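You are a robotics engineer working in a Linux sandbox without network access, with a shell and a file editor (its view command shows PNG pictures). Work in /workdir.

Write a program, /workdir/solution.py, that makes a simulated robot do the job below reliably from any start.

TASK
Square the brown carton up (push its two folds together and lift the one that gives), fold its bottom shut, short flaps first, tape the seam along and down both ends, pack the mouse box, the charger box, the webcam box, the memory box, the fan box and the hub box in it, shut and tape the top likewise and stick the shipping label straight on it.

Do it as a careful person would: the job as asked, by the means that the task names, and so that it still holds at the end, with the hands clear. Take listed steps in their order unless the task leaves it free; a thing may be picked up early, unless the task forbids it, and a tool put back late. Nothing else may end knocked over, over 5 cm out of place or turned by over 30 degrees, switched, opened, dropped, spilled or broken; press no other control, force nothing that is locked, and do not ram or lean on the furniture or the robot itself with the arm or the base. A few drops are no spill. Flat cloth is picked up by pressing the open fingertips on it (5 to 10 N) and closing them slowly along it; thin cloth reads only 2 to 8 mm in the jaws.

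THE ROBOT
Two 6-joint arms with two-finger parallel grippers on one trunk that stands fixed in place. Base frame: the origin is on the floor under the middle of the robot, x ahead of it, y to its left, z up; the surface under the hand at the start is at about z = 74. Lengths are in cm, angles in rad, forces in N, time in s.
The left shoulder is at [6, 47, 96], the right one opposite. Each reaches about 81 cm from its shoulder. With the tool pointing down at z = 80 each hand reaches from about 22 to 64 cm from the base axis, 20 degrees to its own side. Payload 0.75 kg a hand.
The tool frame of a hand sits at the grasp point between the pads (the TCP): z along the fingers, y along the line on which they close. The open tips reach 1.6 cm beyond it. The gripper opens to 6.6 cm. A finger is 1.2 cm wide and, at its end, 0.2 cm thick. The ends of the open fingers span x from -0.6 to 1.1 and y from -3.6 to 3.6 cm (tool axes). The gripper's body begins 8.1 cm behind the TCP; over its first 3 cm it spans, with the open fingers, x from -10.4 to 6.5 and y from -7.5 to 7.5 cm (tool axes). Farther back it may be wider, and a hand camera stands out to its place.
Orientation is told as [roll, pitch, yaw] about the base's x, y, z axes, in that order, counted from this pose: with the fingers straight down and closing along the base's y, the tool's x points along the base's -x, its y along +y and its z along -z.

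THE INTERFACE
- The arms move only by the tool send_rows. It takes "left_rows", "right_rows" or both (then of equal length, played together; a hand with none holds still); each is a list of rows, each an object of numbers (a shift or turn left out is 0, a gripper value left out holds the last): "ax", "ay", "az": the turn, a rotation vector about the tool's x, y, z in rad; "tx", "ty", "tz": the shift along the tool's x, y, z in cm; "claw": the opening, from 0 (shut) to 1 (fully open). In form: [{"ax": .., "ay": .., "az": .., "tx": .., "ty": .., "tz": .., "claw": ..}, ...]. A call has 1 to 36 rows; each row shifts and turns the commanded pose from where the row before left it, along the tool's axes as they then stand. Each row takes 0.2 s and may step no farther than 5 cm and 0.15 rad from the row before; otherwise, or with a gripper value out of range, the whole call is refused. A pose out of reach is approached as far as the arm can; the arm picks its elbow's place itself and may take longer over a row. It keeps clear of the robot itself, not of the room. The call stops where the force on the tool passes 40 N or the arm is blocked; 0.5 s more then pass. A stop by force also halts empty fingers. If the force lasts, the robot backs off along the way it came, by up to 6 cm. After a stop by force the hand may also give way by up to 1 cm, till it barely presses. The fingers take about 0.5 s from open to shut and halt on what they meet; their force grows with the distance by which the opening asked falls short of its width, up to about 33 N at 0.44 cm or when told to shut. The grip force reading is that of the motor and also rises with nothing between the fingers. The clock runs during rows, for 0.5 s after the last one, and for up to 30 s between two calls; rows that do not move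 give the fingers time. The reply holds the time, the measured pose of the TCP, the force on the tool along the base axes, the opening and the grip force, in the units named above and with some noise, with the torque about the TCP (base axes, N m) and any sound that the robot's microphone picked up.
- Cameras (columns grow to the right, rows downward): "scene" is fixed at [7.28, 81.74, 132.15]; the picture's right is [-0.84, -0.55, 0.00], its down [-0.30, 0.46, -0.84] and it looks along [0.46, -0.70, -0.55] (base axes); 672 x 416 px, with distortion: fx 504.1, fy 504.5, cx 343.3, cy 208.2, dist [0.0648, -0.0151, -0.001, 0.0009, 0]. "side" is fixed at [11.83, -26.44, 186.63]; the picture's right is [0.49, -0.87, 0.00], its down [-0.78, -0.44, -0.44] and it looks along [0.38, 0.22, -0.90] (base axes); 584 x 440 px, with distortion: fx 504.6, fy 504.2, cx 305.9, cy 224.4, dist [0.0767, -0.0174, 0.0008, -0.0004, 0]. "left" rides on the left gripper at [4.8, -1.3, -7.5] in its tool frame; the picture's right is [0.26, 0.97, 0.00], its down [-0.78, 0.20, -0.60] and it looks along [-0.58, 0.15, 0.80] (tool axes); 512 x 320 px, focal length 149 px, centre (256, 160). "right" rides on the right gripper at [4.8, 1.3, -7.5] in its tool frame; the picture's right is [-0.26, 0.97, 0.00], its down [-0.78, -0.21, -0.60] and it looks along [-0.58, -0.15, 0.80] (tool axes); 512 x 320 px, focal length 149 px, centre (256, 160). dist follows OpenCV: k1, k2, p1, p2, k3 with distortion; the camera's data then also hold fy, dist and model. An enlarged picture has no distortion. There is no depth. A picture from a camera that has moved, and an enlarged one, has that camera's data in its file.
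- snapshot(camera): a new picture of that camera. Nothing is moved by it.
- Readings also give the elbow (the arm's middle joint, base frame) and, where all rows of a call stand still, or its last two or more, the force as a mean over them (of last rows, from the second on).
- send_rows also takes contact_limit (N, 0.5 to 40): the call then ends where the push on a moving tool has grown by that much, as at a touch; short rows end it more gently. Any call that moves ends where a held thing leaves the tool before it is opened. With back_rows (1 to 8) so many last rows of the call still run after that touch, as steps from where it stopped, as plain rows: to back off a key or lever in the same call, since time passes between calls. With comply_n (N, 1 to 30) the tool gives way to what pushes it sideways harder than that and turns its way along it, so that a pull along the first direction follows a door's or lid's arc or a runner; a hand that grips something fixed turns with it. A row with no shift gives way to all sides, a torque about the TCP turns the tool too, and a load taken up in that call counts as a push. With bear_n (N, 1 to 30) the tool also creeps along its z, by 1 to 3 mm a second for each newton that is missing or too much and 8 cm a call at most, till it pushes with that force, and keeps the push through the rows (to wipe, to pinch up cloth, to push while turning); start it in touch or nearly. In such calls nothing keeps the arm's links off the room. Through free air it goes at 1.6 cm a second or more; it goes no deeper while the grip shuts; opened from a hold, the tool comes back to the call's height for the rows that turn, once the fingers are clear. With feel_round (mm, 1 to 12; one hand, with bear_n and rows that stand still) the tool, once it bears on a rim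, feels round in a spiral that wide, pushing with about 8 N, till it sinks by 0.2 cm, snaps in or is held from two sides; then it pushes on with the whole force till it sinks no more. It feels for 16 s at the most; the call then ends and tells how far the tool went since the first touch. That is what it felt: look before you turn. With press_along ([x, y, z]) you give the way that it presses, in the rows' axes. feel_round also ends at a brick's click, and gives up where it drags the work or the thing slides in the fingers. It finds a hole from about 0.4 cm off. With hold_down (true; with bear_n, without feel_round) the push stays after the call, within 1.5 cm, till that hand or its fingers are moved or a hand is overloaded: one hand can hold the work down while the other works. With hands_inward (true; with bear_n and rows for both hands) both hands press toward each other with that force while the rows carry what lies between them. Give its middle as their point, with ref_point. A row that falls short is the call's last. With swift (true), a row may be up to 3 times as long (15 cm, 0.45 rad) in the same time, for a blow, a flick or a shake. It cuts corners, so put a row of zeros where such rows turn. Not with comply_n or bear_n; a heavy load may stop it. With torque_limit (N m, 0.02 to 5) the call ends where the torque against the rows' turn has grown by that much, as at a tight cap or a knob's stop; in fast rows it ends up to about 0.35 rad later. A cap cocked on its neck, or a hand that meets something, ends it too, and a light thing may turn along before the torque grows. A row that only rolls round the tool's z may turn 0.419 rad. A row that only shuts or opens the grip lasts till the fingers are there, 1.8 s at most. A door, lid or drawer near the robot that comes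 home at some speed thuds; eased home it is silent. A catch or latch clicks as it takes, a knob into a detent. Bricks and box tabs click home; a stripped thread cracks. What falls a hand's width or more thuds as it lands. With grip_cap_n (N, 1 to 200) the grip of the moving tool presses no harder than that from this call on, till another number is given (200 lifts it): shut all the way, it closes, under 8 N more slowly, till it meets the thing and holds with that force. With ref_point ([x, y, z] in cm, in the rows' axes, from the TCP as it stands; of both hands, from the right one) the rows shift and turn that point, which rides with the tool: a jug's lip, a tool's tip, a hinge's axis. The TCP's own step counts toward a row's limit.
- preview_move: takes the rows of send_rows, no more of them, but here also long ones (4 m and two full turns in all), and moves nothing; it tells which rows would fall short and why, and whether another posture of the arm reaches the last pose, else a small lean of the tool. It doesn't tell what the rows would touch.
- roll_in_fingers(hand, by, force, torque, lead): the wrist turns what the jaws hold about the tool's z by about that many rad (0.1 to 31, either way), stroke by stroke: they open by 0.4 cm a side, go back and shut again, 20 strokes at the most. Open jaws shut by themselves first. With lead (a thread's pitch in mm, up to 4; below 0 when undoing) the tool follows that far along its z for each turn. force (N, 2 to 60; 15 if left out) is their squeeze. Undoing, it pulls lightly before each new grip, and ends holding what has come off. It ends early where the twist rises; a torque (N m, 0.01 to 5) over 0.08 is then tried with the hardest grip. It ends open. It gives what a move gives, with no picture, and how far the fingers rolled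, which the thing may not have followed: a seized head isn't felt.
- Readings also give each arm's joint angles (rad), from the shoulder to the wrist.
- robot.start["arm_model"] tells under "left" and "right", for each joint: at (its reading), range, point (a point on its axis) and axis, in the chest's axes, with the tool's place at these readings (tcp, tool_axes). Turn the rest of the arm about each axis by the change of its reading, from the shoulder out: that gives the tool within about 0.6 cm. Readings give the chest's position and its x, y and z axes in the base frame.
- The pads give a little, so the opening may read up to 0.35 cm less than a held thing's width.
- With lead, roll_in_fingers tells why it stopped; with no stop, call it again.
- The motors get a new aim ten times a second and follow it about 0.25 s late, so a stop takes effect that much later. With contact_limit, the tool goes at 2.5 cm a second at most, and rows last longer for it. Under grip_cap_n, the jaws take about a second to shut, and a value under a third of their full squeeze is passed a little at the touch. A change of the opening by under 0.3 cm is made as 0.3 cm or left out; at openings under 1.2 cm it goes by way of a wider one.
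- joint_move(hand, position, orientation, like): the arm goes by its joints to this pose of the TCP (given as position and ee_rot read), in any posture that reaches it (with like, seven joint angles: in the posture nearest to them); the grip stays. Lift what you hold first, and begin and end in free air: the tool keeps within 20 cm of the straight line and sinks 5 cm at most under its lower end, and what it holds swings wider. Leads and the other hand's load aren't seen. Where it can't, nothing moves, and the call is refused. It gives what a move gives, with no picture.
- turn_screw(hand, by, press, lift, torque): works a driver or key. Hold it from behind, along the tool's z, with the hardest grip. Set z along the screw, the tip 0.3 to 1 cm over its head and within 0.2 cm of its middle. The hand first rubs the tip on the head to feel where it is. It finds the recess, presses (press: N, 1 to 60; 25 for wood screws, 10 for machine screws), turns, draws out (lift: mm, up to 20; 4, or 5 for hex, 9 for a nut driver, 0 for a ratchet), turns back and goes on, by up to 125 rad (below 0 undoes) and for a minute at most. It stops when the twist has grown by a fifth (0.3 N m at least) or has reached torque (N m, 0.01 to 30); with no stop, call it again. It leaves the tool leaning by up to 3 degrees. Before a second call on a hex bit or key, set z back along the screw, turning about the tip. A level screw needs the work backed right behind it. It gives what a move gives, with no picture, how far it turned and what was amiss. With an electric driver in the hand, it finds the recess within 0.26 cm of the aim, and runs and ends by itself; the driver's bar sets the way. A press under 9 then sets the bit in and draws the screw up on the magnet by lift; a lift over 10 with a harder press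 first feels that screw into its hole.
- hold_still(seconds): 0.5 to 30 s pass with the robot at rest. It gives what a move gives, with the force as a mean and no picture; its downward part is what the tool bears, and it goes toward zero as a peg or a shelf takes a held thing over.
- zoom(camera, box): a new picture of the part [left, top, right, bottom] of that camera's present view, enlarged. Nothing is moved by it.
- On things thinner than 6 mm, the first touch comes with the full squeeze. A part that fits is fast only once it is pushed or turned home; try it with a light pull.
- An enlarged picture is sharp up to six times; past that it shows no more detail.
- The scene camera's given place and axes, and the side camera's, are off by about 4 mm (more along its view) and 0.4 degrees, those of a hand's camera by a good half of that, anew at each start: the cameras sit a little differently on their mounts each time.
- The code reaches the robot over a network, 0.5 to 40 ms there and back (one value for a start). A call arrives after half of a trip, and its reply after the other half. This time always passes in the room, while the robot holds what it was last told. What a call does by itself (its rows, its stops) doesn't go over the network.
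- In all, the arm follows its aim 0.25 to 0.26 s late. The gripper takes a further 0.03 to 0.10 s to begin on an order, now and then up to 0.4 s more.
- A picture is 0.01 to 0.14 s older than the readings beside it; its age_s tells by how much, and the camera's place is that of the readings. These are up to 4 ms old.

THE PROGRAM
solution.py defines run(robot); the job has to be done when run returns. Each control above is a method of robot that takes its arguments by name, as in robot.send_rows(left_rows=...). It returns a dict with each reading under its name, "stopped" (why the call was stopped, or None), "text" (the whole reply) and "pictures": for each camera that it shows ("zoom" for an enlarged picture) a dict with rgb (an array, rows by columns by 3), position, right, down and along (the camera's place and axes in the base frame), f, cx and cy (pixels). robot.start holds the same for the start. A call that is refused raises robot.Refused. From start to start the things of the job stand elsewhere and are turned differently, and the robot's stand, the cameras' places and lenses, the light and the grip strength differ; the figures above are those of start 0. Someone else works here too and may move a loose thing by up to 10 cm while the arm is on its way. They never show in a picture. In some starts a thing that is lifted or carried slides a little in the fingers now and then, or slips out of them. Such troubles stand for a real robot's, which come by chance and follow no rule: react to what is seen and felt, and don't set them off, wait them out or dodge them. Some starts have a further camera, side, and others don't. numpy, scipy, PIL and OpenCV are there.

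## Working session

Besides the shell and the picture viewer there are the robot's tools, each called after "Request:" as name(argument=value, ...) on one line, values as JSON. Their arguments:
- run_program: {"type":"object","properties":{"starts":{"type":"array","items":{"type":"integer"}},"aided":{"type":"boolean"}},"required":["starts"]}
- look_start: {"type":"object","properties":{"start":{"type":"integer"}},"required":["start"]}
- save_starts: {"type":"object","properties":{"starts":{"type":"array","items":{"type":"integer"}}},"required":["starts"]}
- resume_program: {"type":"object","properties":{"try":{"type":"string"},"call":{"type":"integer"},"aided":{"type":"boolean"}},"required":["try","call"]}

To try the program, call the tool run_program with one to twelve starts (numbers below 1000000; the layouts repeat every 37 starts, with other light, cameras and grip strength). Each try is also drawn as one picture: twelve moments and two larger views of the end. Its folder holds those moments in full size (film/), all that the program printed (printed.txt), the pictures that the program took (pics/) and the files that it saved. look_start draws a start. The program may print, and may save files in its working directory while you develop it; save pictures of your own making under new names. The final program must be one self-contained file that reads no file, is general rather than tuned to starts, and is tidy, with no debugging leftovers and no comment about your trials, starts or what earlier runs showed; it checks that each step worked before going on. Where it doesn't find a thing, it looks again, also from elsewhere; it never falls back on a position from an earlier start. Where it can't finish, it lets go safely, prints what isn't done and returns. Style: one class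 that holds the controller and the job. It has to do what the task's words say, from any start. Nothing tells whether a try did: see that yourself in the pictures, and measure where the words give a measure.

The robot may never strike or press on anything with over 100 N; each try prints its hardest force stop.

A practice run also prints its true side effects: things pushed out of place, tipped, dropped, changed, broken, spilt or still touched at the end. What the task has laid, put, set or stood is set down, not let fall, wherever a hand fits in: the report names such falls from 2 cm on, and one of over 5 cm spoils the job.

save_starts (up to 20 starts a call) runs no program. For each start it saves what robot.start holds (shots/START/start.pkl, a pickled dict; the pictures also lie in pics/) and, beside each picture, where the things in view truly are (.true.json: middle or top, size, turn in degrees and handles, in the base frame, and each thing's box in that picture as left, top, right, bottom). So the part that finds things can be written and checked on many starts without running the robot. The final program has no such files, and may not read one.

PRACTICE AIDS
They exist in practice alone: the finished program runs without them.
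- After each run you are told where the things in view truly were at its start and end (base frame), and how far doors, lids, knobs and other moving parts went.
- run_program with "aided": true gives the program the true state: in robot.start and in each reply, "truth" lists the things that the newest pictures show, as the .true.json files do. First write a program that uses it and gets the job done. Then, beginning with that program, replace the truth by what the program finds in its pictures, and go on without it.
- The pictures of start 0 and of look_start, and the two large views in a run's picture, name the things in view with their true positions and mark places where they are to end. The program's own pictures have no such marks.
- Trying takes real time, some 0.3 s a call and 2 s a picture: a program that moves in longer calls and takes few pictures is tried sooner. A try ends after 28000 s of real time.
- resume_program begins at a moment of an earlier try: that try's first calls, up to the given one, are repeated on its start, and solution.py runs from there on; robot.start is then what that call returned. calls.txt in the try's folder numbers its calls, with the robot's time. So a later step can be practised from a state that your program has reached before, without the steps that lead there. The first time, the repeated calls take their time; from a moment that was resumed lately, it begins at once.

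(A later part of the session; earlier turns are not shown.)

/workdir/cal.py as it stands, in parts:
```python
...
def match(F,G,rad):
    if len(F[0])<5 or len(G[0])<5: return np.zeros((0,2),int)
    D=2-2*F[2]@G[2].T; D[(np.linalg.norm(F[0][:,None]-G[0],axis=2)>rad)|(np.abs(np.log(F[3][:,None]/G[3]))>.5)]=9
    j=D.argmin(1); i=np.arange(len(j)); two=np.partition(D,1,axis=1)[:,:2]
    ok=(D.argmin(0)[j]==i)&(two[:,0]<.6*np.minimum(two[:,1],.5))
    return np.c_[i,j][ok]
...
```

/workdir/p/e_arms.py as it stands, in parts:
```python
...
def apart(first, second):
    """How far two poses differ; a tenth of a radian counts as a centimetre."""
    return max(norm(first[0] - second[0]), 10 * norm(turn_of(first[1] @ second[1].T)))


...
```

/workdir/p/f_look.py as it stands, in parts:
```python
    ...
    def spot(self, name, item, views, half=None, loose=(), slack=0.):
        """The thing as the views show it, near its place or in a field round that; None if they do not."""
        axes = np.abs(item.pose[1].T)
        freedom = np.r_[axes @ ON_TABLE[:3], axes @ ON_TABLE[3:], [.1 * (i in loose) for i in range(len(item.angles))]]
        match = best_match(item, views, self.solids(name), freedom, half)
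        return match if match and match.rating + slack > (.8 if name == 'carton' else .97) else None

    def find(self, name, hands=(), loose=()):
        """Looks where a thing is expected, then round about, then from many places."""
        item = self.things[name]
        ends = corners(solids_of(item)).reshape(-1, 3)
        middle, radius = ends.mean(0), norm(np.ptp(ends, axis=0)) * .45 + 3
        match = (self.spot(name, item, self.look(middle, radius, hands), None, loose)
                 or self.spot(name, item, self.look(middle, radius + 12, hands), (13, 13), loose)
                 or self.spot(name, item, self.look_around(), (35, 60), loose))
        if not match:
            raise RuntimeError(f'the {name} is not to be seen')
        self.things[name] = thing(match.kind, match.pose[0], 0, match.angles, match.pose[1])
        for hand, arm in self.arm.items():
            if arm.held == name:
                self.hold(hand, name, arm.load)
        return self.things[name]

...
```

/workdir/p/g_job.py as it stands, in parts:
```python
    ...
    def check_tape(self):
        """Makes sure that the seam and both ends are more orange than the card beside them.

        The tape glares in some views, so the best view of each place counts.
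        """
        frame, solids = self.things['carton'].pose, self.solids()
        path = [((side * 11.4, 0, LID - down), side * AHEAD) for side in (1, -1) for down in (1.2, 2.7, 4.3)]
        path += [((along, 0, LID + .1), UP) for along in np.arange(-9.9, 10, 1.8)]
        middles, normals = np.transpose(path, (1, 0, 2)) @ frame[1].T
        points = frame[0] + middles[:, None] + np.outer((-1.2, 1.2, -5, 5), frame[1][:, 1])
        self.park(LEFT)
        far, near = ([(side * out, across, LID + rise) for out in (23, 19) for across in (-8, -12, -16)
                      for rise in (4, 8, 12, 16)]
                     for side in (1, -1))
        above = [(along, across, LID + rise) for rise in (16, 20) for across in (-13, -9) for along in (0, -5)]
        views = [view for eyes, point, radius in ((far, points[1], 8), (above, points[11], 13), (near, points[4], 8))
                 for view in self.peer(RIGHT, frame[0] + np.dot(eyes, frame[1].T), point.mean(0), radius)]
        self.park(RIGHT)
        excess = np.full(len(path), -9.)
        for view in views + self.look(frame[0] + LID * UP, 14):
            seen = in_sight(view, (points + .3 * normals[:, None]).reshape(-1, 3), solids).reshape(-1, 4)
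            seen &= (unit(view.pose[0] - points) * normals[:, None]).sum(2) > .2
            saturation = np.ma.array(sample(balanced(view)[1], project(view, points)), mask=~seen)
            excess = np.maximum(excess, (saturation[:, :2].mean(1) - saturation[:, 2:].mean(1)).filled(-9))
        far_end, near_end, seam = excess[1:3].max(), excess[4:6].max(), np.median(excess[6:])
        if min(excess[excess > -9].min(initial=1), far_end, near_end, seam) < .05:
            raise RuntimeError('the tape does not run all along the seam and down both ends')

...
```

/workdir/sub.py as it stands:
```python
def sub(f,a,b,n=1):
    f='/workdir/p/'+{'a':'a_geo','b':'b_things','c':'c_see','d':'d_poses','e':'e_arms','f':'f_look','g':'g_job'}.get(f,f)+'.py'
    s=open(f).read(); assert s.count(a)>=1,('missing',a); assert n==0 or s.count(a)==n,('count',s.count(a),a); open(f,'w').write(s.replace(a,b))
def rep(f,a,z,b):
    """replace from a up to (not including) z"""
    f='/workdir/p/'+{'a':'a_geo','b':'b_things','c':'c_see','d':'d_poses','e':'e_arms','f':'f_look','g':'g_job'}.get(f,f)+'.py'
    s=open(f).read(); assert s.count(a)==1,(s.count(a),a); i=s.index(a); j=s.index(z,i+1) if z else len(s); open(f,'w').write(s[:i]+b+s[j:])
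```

```bash
cd /workdir && python3 - <<'E'
from sub import *
sub('f',"""        return match if match and match.rating + slack > (.8 if name == 'carton' else .97) else None
""","""        if not match:
            return None
        needed = .8 if name == 'carton' else .85 if apart(match.pose, item.pose) < 2 else .97
        return match if match.rating + slack > needed else None
""")
sub('g',"for along in np.arange(-9.9, 10, 1.8)]","for along in np.linspace(-9, 9, 11)]")
E
sed -n 1,400p p/c_see.py
```

```text
# ---------------------------------------------------------------- seeing

def view_of(camera, picture, joints, hidden):
    """A picture without distortion, with the solids that may hide things in it."""
    u, _, vt = np.linalg.svd(np.column_stack([picture['right'], picture['down'], picture['along']]))
    return SimpleNamespace(camera=camera, joints=joints, rgb=picture['rgb'], told=(vec(*picture['position']), u @ vt),
                           focal=picture['f'], middle=vec(picture['cx'], picture['cy']), hidden=hidden, pose=None,
                           size=vec(*picture['rgb'].shape[1::-1]), shades=np.log(picture['rgb'].astype('f4') + 30))


def camera_pose(view, error):
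    """Where the camera truly stood, given the error of its arm or of its mount."""
    if view.joints is None:
        return view.told[0] + error[:3], turn(error[3:]) @ view.told[1]
    place, axes = compose(inverse(forward(view.camera, view.joints)[0]), view.told)
    return compose(forward(view.camera, view.joints, error)[0], (place + error[12:15], turn(error[15:]) @ axes))


def project(view, points):
    local = (points - view.pose[0]) @ view.pose[1]
    return local[..., :2] / np.maximum(local[..., 2:], 1e-3) * view.focal + view.middle


def within(view, pixels):
    return ((pixels > 1) & (pixels < view.size - 2)).all(-1)


def in_sight(view, points, solids=NOTHING):
    return within(view, project(view, points)) & ~crossed(view.pose[0], points, np.vstack([view.hidden, solids]))


def sample(image, pixels, outside=0):
    flat = pixels.reshape(-1, pixels.shape[-2], 2).clip(-999, 9999).astype('f4')
    values = cv2.remap(image, flat, None, cv2.INTER_LINEAR, borderValue=outside)
    return values.reshape(pixels.shape[:-1] + image.shape[2:])


def shadow(view, solids):
    """The pixels that the solids cover."""
    mask = np.zeros(view.rgb.shape[:2], 'u1')
    for ends in corners(solids[distances(view.pose[0][None], solids)[:, 0] > .5]):
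        points = np.linspace(*ends[BOX_EDGES.T], 12).reshape(-1, 3)
        points = points[(points - view.pose[0]) @ view.pose[1][:, 2] > 1]
        if len(points) > 2:
            cv2.fillConvexPoly(mask, cv2.convexHull(project(view, points).astype('i4')), 1)
    return mask > 0


def between(values, low, high, soft):
    return np.clip(np.minimum(values - low, high - values) / soft + .5, 0, 1)


# Ranges of hue, saturation and brightness, in a picture that is balanced so that the table looks like WOOD.
WOOD = vec(.5, .41, .325)
ANY_HUE = -99, 299
COLOURS = {'hub': [(ANY_HUE, (-1, .5), (-1, .21)), (ANY_HUE, (-1, .17), (0, .45))],
           'white': [(ANY_HUE, (-1, .19), (.42, 9))],
           'fan': [((-30, 14), (.3, 2), (.2, 9))], 'memory': [((80, 175), (.16, 2), (.1, 9))],
           'webcam': [((40, 70), (.5, 2), (.3, 9))], 'mouse': [((190, 255), (.2, 2), (.15, 9))],
           'card': [((32, 62), (.22, .62), (.2, 9)), ((32, 100), (.12, .62), (.6, 9))],
           'gun': [((-30, 14), (.35, 2), (.2, 9)), ((10, 44), (.56, 2), (.2, 9))]}
COLOUR_OF = {'charger': 'white', 'feeder': 'white', 'label': 'white', 'lying': 'card', 'tube': 'card', 'crate': 'card'}


def table_colours(view, solids):
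    """The colours of the wooden table where the view shows it."""
    points = grid(vec(50, -4, TABLE), 17, 52, 1.5).reshape(-1, 3)
    return sample(view.rgb, project(view, points)[None])[0][in_sight(view, points, solids)]


def wood_in(view, solids, usual):
    """The colour of the wood in this view; the usual one if it shows little of the table."""
    return np.median(np.vstack([table_colours(view, solids)] + [usual] * 20), 0)


def balanced(view):
    """The picture's hue, saturation and brightness."""
    smooth = cv2.GaussianBlur(view.rgb.astype('f4'), (0, 0), 1.2)
    hsv = cv2.cvtColor(smooth * (WOOD / view.wood).astype('f4'), cv2.COLOR_RGB2HSV)
    return wrap(hsv[..., 0] - 90, 360) + 90, hsv[..., 1], hsv[..., 2]


def likeness(channels, colour):
    return np.max([np.prod([between(c, *r, soft) for c, r, soft in zip(channels, ranges, (4, .1, .1))], 0)
                   for ranges in COLOURS[colour]], 0).astype('f4')


def evidence(view, item, others):
    """For each pixel: from -1 to 1, whether it has the thing's colour, and whether it is in sight."""
    channels, sight = balanced(view), ~shadow(view, view.hidden)
    eye, points = view.pose[0], lattice(solids_of(item), 4)
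    like = likeness(channels, COLOUR_OF.get(item.kind, item.kind)) * sight
    if item.kind in BOXES:
        sticker = np.ones((int(2.6 * view.focal / norm(item.pose[0] - eye)) + 1,) * 2, 'u1')
        enclosed = cv2.morphologyEx(like, cv2.MORPH_CLOSE, sticker)
        like = np.maximum(like, np.minimum(likeness(channels, 'white'), enclosed))
    in_line, in_front = (crossings(eye, points, others, reach).any(1) for reach in (9, 1 - 1 / norm(points - eye)))
    covered = shadow(view, others[in_front | ~in_line])
    return np.dstack([np.where(covered, -.5, 2 * like - 1) * sight, sight]).astype('f4')


def grid(middle, half_x, half_y, step):
    x, y = (np.arange(-(half // step), half // step + 1) * step for half in (half_x, half_y))
    return middle + np.dstack(np.meshgrid(x, y)) @ np.eye(3)[:2]


def spots(item, views, images, half_x, half_y):
    """The places round the thing's own where there is a patch of its colour and size."""
    painted = placed(shape(item.kind, item.angles)[2], item.pose)
    ends = corners(painted).reshape(-1, 3)
    middle, size = ends.mean(0), np.sqrt(np.ptp(ends[:, :2], axis=0).prod()) / 2.5
    points = grid(middle, half_x + size, half_y + size, 1.)
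    samples = [sample(image, project(view, points)) for view, image in zip(views, images)]
    colour, sight = np.sum(samples, 0).transpose(2, 0, 1)
    colour = (colour - .3) / (sight + .3)
    patch = cv2.morphologyEx(colour, cv2.MORPH_TOPHAT, np.ones((int(2.2 * size) * 2 + 1,) * 2, 'u1'))
    patch = cv2.GaussianBlur(patch, (0, 0), size * .7)
    peaks = np.flatnonzero((patch == cv2.dilate(patch, np.ones((7, 7), 'u1'))) & (patch > .2 * patch.max()))
    return item.pose[0] - middle + points.reshape(-1, 3)[peaks[np.argsort(-patch.flat[peaks])[:16]]]


def search(item, views, images, radius, turns):
    """The thing, shifted and turned on the level to where its outline best fits its colour."""
    _, edges, painted = shape(item.kind, item.angles)
    edges = edges[::max(1, len(edges) // 120)]
    shifts = grid(0 * UP, radius, radius, max(.5, radius / 8)).reshape(-1, 3)
    score, seen = np.zeros((2, len(turns), len(shifts)))
    for view, image in zip(views, images):
        for i, angle in enumerate(turns):
            pose = item.pose[0], turn(UP * angle) @ item.pose[1]
            ends = edges @ pose[1].T + pose[0]
            aside = max(.55, radius / 8) * unit(np.cross(ends[:, 1] - ends[:, 0], ends[:, 0] - view.pose[0]))
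            points = np.vstack([ends.mean(1) + aside, ends.mean(1) - aside])
            inside = crossed(view.pose[0], points, placed(painted, pose), 9)
            rim = np.tile(inside[:len(ends)] != inside[len(ends):], 2)
            if rim.any():
                values = sample(image, project(view, points[rim] + shifts[:, None]))
                score[i] += values[..., 0] @ (2. * inside[rim] - 1) / rim.sum()
                seen[i] += values[..., 1].mean(1)
    score /= seen + .3
    i, j = np.unravel_index(score.argmax(), score.shape)
    return thing(item.kind, item.pose[0] + shifts[j], 0, item.angles, turn(UP * turns[i]) @ item.pose[1]), score[i, j]


def world_edges(item):
    return shape(item.kind, item.angles)[1] @ item.pose[1].T + item.pose[0]


def edge_marks(view, ends, solids, reach):
    """Across each edge that is in sight: where, in cm from it, the picture has edges, and how clear they are."""
    eye = view.pose[0]
    probes = np.linspace(ends[:, 0], ends[:, 1], 7, axis=1)[:, 1:-1]
    pixels = project(view, probes)
    scale = view.focal / np.maximum((ends.mean(1) - eye) @ view.pose[1][:, 2], 1)
    along = (pixels[:, -1] - pixels[:, 0])
    index = np.flatnonzero(within(view, pixels).all(1) & (norm(along) > np.maximum(2.5, .3 * scale)))
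    points = probes[index, ::2].reshape(-1, 3)
    covered = crossed(eye, points, grown(solids, -np.minimum(.04, solids[:, 1] / 2)), 1 - .1 / norm(points - eye))
    index = index[~(covered | crossed(eye, points, view.hidden)).reshape(-1, 3).any(1)]
    if not len(index):
        return None
    normal, scale = unit(along[index]) @ [[0, 1], [-1, 0]], scale[index]
    step = np.maximum(reach / 14, .6 / scale)
    offsets = np.arange(-16, 17) * step[:, None]
    grid = pixels[index, :, None] + (normal * scale[:, None])[:, None, None] * offsets[:, None, :, None]
    profile = sample(view.shades, grid.clip(0, view.size - 1)).mean(1)
    contrast = norm(profile[:, 2:] - profile[:, :-2])
    before, peak, after = contrast[:, :-2], contrast[:, 1:-1], contrast[:, 2:]
    fine = .5 * (after - before) / np.maximum(2 * peak - before - after, 1e-6)
    clear = ((peak > before) & (peak >= after)) * peak ** 2 / (peak ** 2 + .07 ** 2)
    return SimpleNamespace(view=view, index=index, pixels=project(view, ends[index].mean(1)),
                           normal=normal / scale[:, None],
                           offsets=offsets[:, 2:-2] + fine.clip(-.5, .5) * step[:, None], clear=clear,
                           noise=np.hypot(.07, .5 / scale))


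def edge_shifts(marks, ends):
    return np.concatenate([((project(m.view, ends[m.index].mean(1)) - m.pixels) * m.normal).sum(1) for m in marks])


def fit(item, views, others, freedom, reaches=(1., .5)):
    """The thing, moved within its freedom till its edges lie on those of the pictures.

    Its quality is the share of the edges in sight that were found.
    """
    free = np.flatnonzero(freedom)
    basis = np.diag(freedom)[free]
    moved, best = np.zeros(len(free)), item
    for reach in reaches:
        ends, solids = world_edges(best), np.vstack([solids_of(best), others])
        marks = [m for m in (edge_marks(view, ends, solids, reach) for view in views) if m]
        if not marks:
            return SimpleNamespace(**{**vars(item), 'quality': 0., 'marks': []})
        slopes = np.column_stack([edge_shifts(marks, world_edges(nudged(item, moved @ basis + 1e-3 * b))) / 1e-3
                                  for b in basis])
        offsets, clear, noise = (np.concatenate([getattr(m, key) for m in marks])
                                 for key in ('offsets', 'clear', 'noise'))
        step = np.zeros(len(free))
        for width in np.r_[np.geomspace(reach / 2.5, .04, 8), .04, .04]:
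            spread = np.hypot(width, noise)
            chance = clear * np.exp(-.5 * ((offsets - (slopes @ step)[:, None]) / spread[:, None]) ** 2)
            total = chance.sum(1)
            target, weight = (chance * offsets).sum(1) / (total + 1e-9), total / (total + .15) / spread ** 2
            normal = slopes.T @ (slopes * weight[:, None]) + np.eye(len(free))
            step = np.linalg.solve(normal, slopes.T @ (weight * target) - moved)
        moved += step
        best = nudged(item, moved @ basis)
    best.quality = np.sum(np.minimum(total / .6, 1) / noise) / max(np.sum(1 / noise), 70)
    best.marks = marks, target, weight
    return best


ON_TABLE = vec(2, 2, 0, 0, 0, .3)
ALL_ROUND = np.radians(np.arange(-180, 180, 12))
HALF_ROUND = np.radians(np.arange(-90, 90, 12))


def polished(match, views, others, freedom):
    """The best of the fits that begin a little off this one."""
    sizes = np.r_[[.8] * 3, [.09] * 3, [.2] * len(match.angles)]
    hops = [hop * times for hop in np.diag(sizes)[freedom > .05 * sizes]
            for times in ((1, -1, 2, -2) if hop[6:].any() else (1, -1))]
    for _ in range(3):
        if match.quality > .94:
            break
        other = max((fit(nudged(match, hop), views, others, freedom) for hop in hops), key=lambda other: other.quality)
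        if other.quality < match.quality + .02:
            break
        match = other
    return match


def best_match(item, views, others, freedom, half=None):
    """The thing as the pictures show it, near its own place or, with a half size, in a field round that."""
    images = [evidence(view, item, others) for view in views]
    radius, little = 2.5 if item.kind in BOXES else 4, np.radians(np.arange(-16, 17, 4))

    def rated(match):
        match.colour = search(match, views, images, 0, [0])[1]
        match.rating = match.quality + match.colour / 2
        return match.rating + .06 * (half is None and norm(match.pose[0] - item.pose[0]) < .7)

    def guesses():
        if half is None:
            yield from (item, search(item, views, images, radius, little)[0])
        for place in () if half is None else spots(item, views, images, *half):
            near = [i for i, view in enumerate(views) if within(view, project(view, place))] or [0]
            some = [views[i] for i in near], [images[i] for i in near]
            guess = thing(item.kind, place, 0, item.angles, item.pose[1])
            guess = search(guess, *some, 2 * radius, ALL_ROUND if item.kind == 'gun' else HALF_ROUND)[0]
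            yield search(guess, *some, radius, little)[0]

    matches = []
    for count, guess in enumerate(guesses(), 1):
        matches = sorted(matches + [fit(guess, views, others, freedom)], key=rated)[-1:]
        if count >= 3 and matches[0].rating > 1.1:
            break
    return max(matches + [polished(match, views, others, freedom) for match in matches], key=rated, default=None)


# ---------------------------------------------------------------- calibration

CALIBRATION_POSTURES = np.array([PARK, (-.18, .11, 2.12, 1.65, 1.09, 1.41), (1.04, .9, .57, -.32, 2.02, .35),
                                 (.92, -.7, 2.8, -1.78, .63, -.44), (1.11, .8, .62, -.9, 1.55, -2.23),
                                 (.08, .31, 1.61, .48, 1.46, -1.15), (1.38, .47, 1.72, 1.66, -1.16, 1.22)])
ARM_SPREAD = np.r_[np.radians([1, 1, 1, 4, 3, 4]), .5, .5, .2, np.radians([.4] * 3), [.2] * 3, np.radians([.23] * 3)]
MOUNT_SPREAD = np.r_[[.4] * 3, np.radians([.4] * 3)]
SLOPE = mix(UP, AHEAD, np.radians(30))
FEATURE_PLANES = ((vec(70, 35, TABLE) + 36 * SLOPE, -SLOPE, (70, 38), 9), (vec(75, 60, 76), -AHEAD, (120, 55), 7))


def features(view, corner, down, size, scale):
    """Features of the picture as it falls on a plane: their places on it, rays, descriptors and sizes."""
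    plane = np.array([-ACROSS, down]) / scale
    pixels = project(view, corner + np.dstack(np.meshgrid(*(np.arange(n * scale) for n in size))) @ plane)
    image = sample(cv2.cvtColor(view.rgb, cv2.COLOR_RGB2GRAY), pixels)
    sift = cv2.SIFT_create(1500, contrastThreshold=.02, enable_precise_upscale=True)
    mask = cv2.erode(within(view, pixels).astype('u1'), np.ones((9, 9), 'u1'))
    points = list({point.pt: point for point in sift.detect(image, mask)}.values())
    if len(points) < 6:
        return None
    for point in points:
        point.angle = 0
    points, descriptors = sift.compute(image, points)
    places = corner + np.array([point.pt for point in points]) @ plane
    return (places, unit((places - view.pose[0]) @ view.pose[1]),
            np.sqrt(descriptors / descriptors.sum(1, keepdims=True)), np.log([point.size for point in points]))


def matched_rays(views):
    """Rays of two views that meet the same feature: rows of both views' numbers and both rays."""
    rows = []
    for plane in FEATURE_PLANES:
        found = [(i, f) for i, f in enumerate(features(view, *plane) for view in views) if f]
        for (i, a), (j, b) in itertools.combinations(found, 2):
            cost = 2 - 2 * a[2] @ b[2].T
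            cost[(norm(a[0][:, None] - b[0]) > 10) | (np.abs(a[3][:, None] - b[3]) > .5)] = 9
            partner, two = cost.argmin(1), np.partition(cost, 1, axis=1)[:, :2]
            good = (cost.argmin(0)[partner] == np.arange(len(cost))) & (two[:, 0] < .6 * np.minimum(two[:, 1], .5))
            if good.sum() >= 6:
                rows.append(np.c_[np.tile([i, j], (good.sum(), 1)), a[1][good], b[1][partner[good]]])
    return np.vstack(rows) if rows else np.zeros((0, 8))


def ray_misses(views, rays):
    """The angle by which the rays of each pair pass each other."""
    eyes, axes = (np.array(part) for part in zip(*(view.pose for view in views)))
    i, j = rays[:, :2].astype(int).T
    first, second = np.einsum('nij,nj->ni', axes[i], rays[:, 2:5]), np.einsum('nij,nj->ni', axes[j], rays[:, 5:])
    a, b = np.cross(eyes[j] - eyes[i], first), np.cross(eyes[j] - eyes[i], second)
    return (a * second).sum(1) / (np.hypot(norm(a), norm(b)) + 1e-3)


def adjust(views, errors, rays, widths, fitted=()):
    """The errors of arms and mounts that make the rays meet and the edges of things on the table fit."""
    spread = {c: ARM_SPREAD if c in HANDS else MOUNT_SPREAD for c in errors}
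    bounds = np.cumsum([len(s) for s in spread.values()])
    state = np.concatenate([errors[c] / spread[c] for c in errors] + [np.zeros(3 * len(fitted))])
    edge_weight = [item.marks[2] / 2 for item in fitted]

    def misses(state):
        *parts, moves = np.split(state, bounds)
        errors.update({c: part * spread[c] for c, part in zip(errors, parts)})
        for view in views:
            view.pose = camera_pose(view, errors[view.camera])
        out = [ray_misses(views, rays)]
        for item, (x, y, yaw) in zip(fitted, moves.reshape(-1, 3)):
            ends = world_edges(nudged(item, np.r_[x, y, 0, 0, 0, yaw / 5, 0 * item.angles]))
            out.append(edge_shifts(item.marks[0], ends) - item.marks[1])
        return np.concatenate(out)

    for width in widths:
        miss = misses(state)
        slopes = np.column_stack([(misses(state + 1e-4 * e) - miss) / 1e-4 for e in np.eye(len(state))])
        step = 0 * state
        for _ in range(5):
            rest = (miss + slopes @ step)[:len(rays)]
            weight = np.concatenate([1 / (1 + (rest / width) ** 2) ** 2 / (2 * width) ** 2] + edge_weight)
            step = -np.linalg.solve(slopes.T @ (slopes * weight[:, None]) + np.eye(len(state)),
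                                    slopes.T @ (weight * miss) + state)
        state = state + step
    return (np.abs(misses(state)[:len(rays)]) < .004).sum()
```

```bash
cd /workdir && cat tail.py; cat dryall; nproc
```

```text
# ======================= DEV TAIL
import pickle, sys, time, traceback, re, os
np.set_printoptions(precision=2, suppress=True, linewidth=190)
LOG = open('log.txt', 'w', buffering=1)
JL = open('joints.txt', 'w', buffering=1)
def log(*a): print(*a, file=LOG)
def caller():
    f = sys._getframe(2); out = []
    while f and len(out) < 3:
        n = f.f_code.co_name
        if n not in ('move', 'play', 'find', 'spot', 'move_gun', 'wrapped', 'run', 'work', '<lambda>', 'call', 'attempt'): out.append('%s:%d' % (n, f.f_lineno))
        if n == 'wrapped': break
        f = f.f_back
    return ' '.join(out)
class Proxy:
    def __init__(s, r): s.r = r; s.n = 0; s.start = r.start; s.Refused = r.Refused; s.T = {}; s.t = 0; s.fresh = {}
    def __getattr__(s, k):
        def call(**kw):
            try: out = getattr(s.r, k)(**kw)
            except s.Refused as e: log('  REFUSED', k, str(e)[:200]); raise
            s.n += 1; s.t = out.get('t', s.t)
            for t in out.get('truth') or []: s.T[t['name']] = t; s.fresh[t['name']] = s.n
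            for l in out['text'].split('\n'):
                if 'heard' in l or 'out of reach' in l: log('   ', s.n, l[:160])
            if out.get('stopped'): log('  STOPPED', s.n, out['stopped'])
            return out
        return call
def truth_of(P, name, item):
    T = P.robot.T; ok = lambda n: n in T and P.robot.fresh[n] > P.robot.n - 6
    def d(c, yaw, per):
        return 'err %s %.1f' % (item.pose[0] - c, np.degrees(wrap(heading(item.pose[1][:, 0]) - np.radians(yaw), per)))
    if name in BOXES and ok(name + ' box'):
        t = T[name + ' box']; return d(t['centre'], t['yaw'], SQUARE) + ' tilt %s' % t.get('tilt')
    if name == 'gun' and ok('red tape gun'): t = T['red tape gun']; return d(t['centre'], t['yaw'], 2 * np.pi) + ' tilt %s' % t.get('tilt')
    if name in ('feeder', 'label') and ok('shipping label'): t = T['shipping label']; return d(t['centre'], t['yaw'], SQUARE)
    if name == 'carton':
        s = ''
        if ok('brown carton'):
            t = T['brown carton']; s = 'T %s %s' % (t['centre'], t['yaw'])
            if item.kind == 'lying': s = d(t['centre'], t['yaw'], SQUARE)
            else:
                c = [compose(item.pose, (k * HALF_WIDTH * mix(ACROSS, AHEAD, item.angles[0]) + k * .15 * ACROSS, np.eye(3)))[0] for k in (1, -1)]
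                c = min(c, key=lambda c: norm(c - t['centre'])); s = 'err %s %.1f' % (c - t['centre'], np.degrees(wrap(heading(item.pose[1][:, 0]) - np.radians(t['yaw']), SQUARE)))
        return s + ' ' + ' '.join('%s%s=%.0f' % (n.split()[2][0] + n.split()[2][1], n.split()[3][0], t['now']) for n, t in sorted(T.items()) if 'now' in t and 'carton' in n and ok(n))
    return ''
def overlay(views, items, name):
    ims = []
    for v in views[:8]:
        im = v.rgb[..., ::-1].copy()
        for it in items:
            e = world_edges(it); m = edge_marks(v, e, solids_of(it), .5)
            for a, b in project(v, e[m.index]) if m else (): cv2.line(im, tuple((a * 16).astype(int).tolist()), tuple(((a + .6 * (b - a)) * 16).astype(int).tolist()), (255, 0, 255), 1, cv2.LINE_AA, 4)
        ims.append(cv2.resize(im, (int(330 * im.shape[1] / im.shape[0]), 330), interpolation=cv2.INTER_AREA))
    if ims: cv2.imwrite(name + '.jpg', np.hstack(ims))
def show(item): return '%s %s yaw %.1f%s' % (item.kind, item.pose[0], np.degrees(heading(item.pose[1][:, 0])), ' %s' % np.degrees(item.angles).round() if len(item.angles) else '')
def keep(views):
    return [SimpleNamespace(**{**vars(v), 'shades': None, 'rgb': cv2.imencode('.jpg', v.rgb, [1, 97])[1]}) for v in views]
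def bare(it): return thing(it.kind, it.pose[0], 0, it.angles, it.pose[1])
def dump(s, f): pickle.dump(({**{k: v for k, v in vars(s).items() if k not in ('robot', 'last')}, 'things': {n: bare(t) for n, t in s.things.items()}}, s.robot.n), open(f, 'wb'))
class Dev(Packer):
    def spot(s, name, item, views, *a, **k):
        global best_match
        real, got = best_match, []
        def spy(*a, **k): got.append(real(*a, **k)); return got[-1]
        best_match = spy
        try: m = super().spot(name, item, views, *a, **k)
        finally: best_match = real
        g = m or got[-1]; tag = 'f%04d_%s' % (s.robot.n, name)
        if g:
            log('  ', s.robot.n, 'spot' if m else 'MISS', name, show(g), 'q%.2f c%.2f' % (g.quality, getattr(g, 'colour', 0)), 'moved %.1f' % norm(g.pose[0] - item.pose[0]), '|', truth_of(s, name, g), '|', caller())
            if len(views) < 9: overlay(views, [g], tag)
        else: log('  ', s.robot.n, 'NOTHING', name)
        if (len(views) < 9 or not m) and OPT.get('keep'): pickle.dump((name, bare(item), keep(views), a, s.solids(name), s.robot.T), open(tag + '.pkl', 'wb'))
        return m
    def look(s, *a, **k):
        s.last = super().look(*a, **k); return s.last
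    def gauge(s, hand, *a, **k):
        name = s.arm[hand].held; before = s.arm[hand].grasp; it = s.things[name]; old = thing(it.kind, it.pose[0], 0, it.angles, it.pose[1])
        out = super().gauge(hand, *a, **k); g = s.arm[hand].grasp; tag = 'f%04d_held' % s.robot.n
        log('  ', s.robot.n, 'gauge', name, 'slid', before[1].T @ (g[0] - before[0]), np.degrees(turn_of(before[1].T @ g[1])).round(1), 'w %.2f' % s.width(hand), '|', truth_of(s, name, s.things[name]), '|', caller())
        overlay(s.last, [s.things[name]], tag)
        if OPT.get('keep'): pickle.dump((name, old, keep(s.last), a, s.solids(name), s.robot.T), open(tag + '.pkl', 'wb'))
        return out
    def check_tape(s):
        views = []; look = s.look
        s.look = lambda *a, **k: (views.append(look(*a, **k)), views[-1])[1]
        def tracer(frame, ev, arg):
            if frame.f_code.co_name != 'check_tape': return None
            if ev == 'return' and 'excess' in frame.f_locals: log('   tape', frame.f_locals['excess'])
            return tracer
        sys.settrace(tracer)
        try: super().check_tape()
        finally:
            sys.settrace(None); del s.look
            if len(views) > 1: overlay(sum(views, []), [], 'f%04d_tape' % s.robot.n)
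    def play(s, paths, *a, **k):
        try: return super().play(paths, *a, **k)
        finally:
            for h in paths: a = s.arm[h]; JL.write(' '.join([str(s.robot.n), h, sys._getframe(1).f_code.co_name, str(a.load)] + ['%.5f' % x for x in np.r_[a.wish, s.joints(h), a.way, a.bias]]) + '\n')
            if OPT.get('v', 1): log('    .', s.robot.n, 't%.0f' % s.robot.t, ' '.join('%s %s lag%s F%s w%.2f%s' % (h[0], s.at(h)[0].round(1), s.lag(h).round(1), np.round(s.reading[h + '_force']), s.width(h), ' T%.2f h%.1f' % (s.reading[h + '_torque'][1], s.roller_height()) if s.arm[h].held == 'gun' else '') for h in paths), caller())
            if OPT.get('film') and s.robot.n >= OPT['film'] and sys._getframe(1).f_code.co_name != 'settle':
                n = s.robot.n; overlay(Packer.look(s, np.mean([s.at(h)[0] for h in paths], 0), OPT.get('rad', 12)), [], 'f%04d_film' % n); s.robot.n = n
            if s.robot.n >= OPT.get('stop', 1e9): raise SystemExit
    def recover(s):
        if OPT.get('tries') == 0: raise SystemExit
        s.last = None
        log('RECOVER', s.robot.n)
        try: return super().recover()
        except Exception as e:
            dump(s, 'e%d.pkl' % s.robot.n); log('ERROR rec', s.robot.n, repr(e), ['%s:%d' % (x.name, x.lineno) for x in traceback.extract_tb(e.__traceback__)[1:] if x.name not in ('play', 'spot')]); raise
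    def steps(s):
        def wrap_step(i, title, step):
            def wrapped():
                s.last = None
                if i not in s.saved: dump(s, 's%d.pkl' % i)
                s.saved.append(i)
                log('STEP', i, title, 'wood_end %s y0 %.0f' % (s.wood_end, s.flat_place[0][1]) if i == 1 else '', 'call', s.robot.n, 't %.0f' % s.robot.t, 'real %.0f' % (time.time() - T0))
                try: return step()
                except Exception as e:
                    dump(s, 'e%d.pkl' % s.robot.n); log('ERROR', i, s.robot.n, repr(e), ['%s:%d' % (x.name, x.lineno) for x in traceback.extract_tb(e.__traceback__)[1:] if x.name not in ('play', 'spot')]); raise
            return title, wrapped
        return [wrap_step(i, *st) for i, st in enumerate(super().steps())][OPT.get('from', 0):OPT.get('to', 99)]
T0 = time.time()
def run(robot):
    P = Proxy(robot)
    if 'state' in OPT:
        p = Dev.__new__(Dev); d, P.n = pickle.load(open(OPT['state'], 'rb')); p.gun_home = None; vars(p).update(d); p.robot = P; p.resumed = True
    else:
        if OPT.get('noside'): P.start = {**P.start, 'pictures': {k: v for k, v in P.start['pictures'].items() if k != 'side'}}
        p = Dev(P)
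    p.saved = []
    try:
        if 'pre' in OPT: exec(open('/workdir/x/%s.py' % OPT['pre']).read(), {**globals(), 's': p})
        p.work()
    except SystemExit: log('stopped as asked')
    except Exception as e: log('ABORT', traceback.format_exc()[-900:] if not isinstance(e, RuntimeError) else e)
    log('END call', P.n, 't %.0f' % P.t, 'real %.0f' % (time.time() - T0))
#!/bin/bash
(python3 dry2.py $(seq 0 2 36) > /tmp/a.txt &  python3 dry2.py $(seq 1 2 36) > /tmp/b.txt; wait); sort -n /tmp/a.txt /tmp/b.txt | sed -E 's/calls [0-9]+ rows [0-9]+ [0-9]+s//' | grep -vE '^[0-9]+ ok y0 [0-9]+ *$' | cut -c1-250
2
```

```bash
cd /workdir && ./build final && time ./dryall
```

```text
9 ok y0 19  take_gun/r/gun-feeder:0.2@1825 put_gun_back/r/gun-feeder:0.2@1846
15 ok y0 10  set_box_down/l/fan:0.5@1412
19 ok y0 21  set_box_down/l/q5:0.3@1410 break_open/l/webcam:-0.0@1555
27 ok y0 15  break_open/l/mouse:0.4@1555
28 ok y0 17  bend_past_square/l/plat:0.5@1575
29 ok y0 15  lay_label/l/arm:0.2@1997
30 ok y0 21  take_gun/r/gun-feeder:0.1@1825 put_gun_back/r/gun-feeder:0.1@1846
36 ok y0 9  peel_label/r/gun:-0.2@1977
real	5m20.909s
user	10m8.723s
sys	0m3.602s
```

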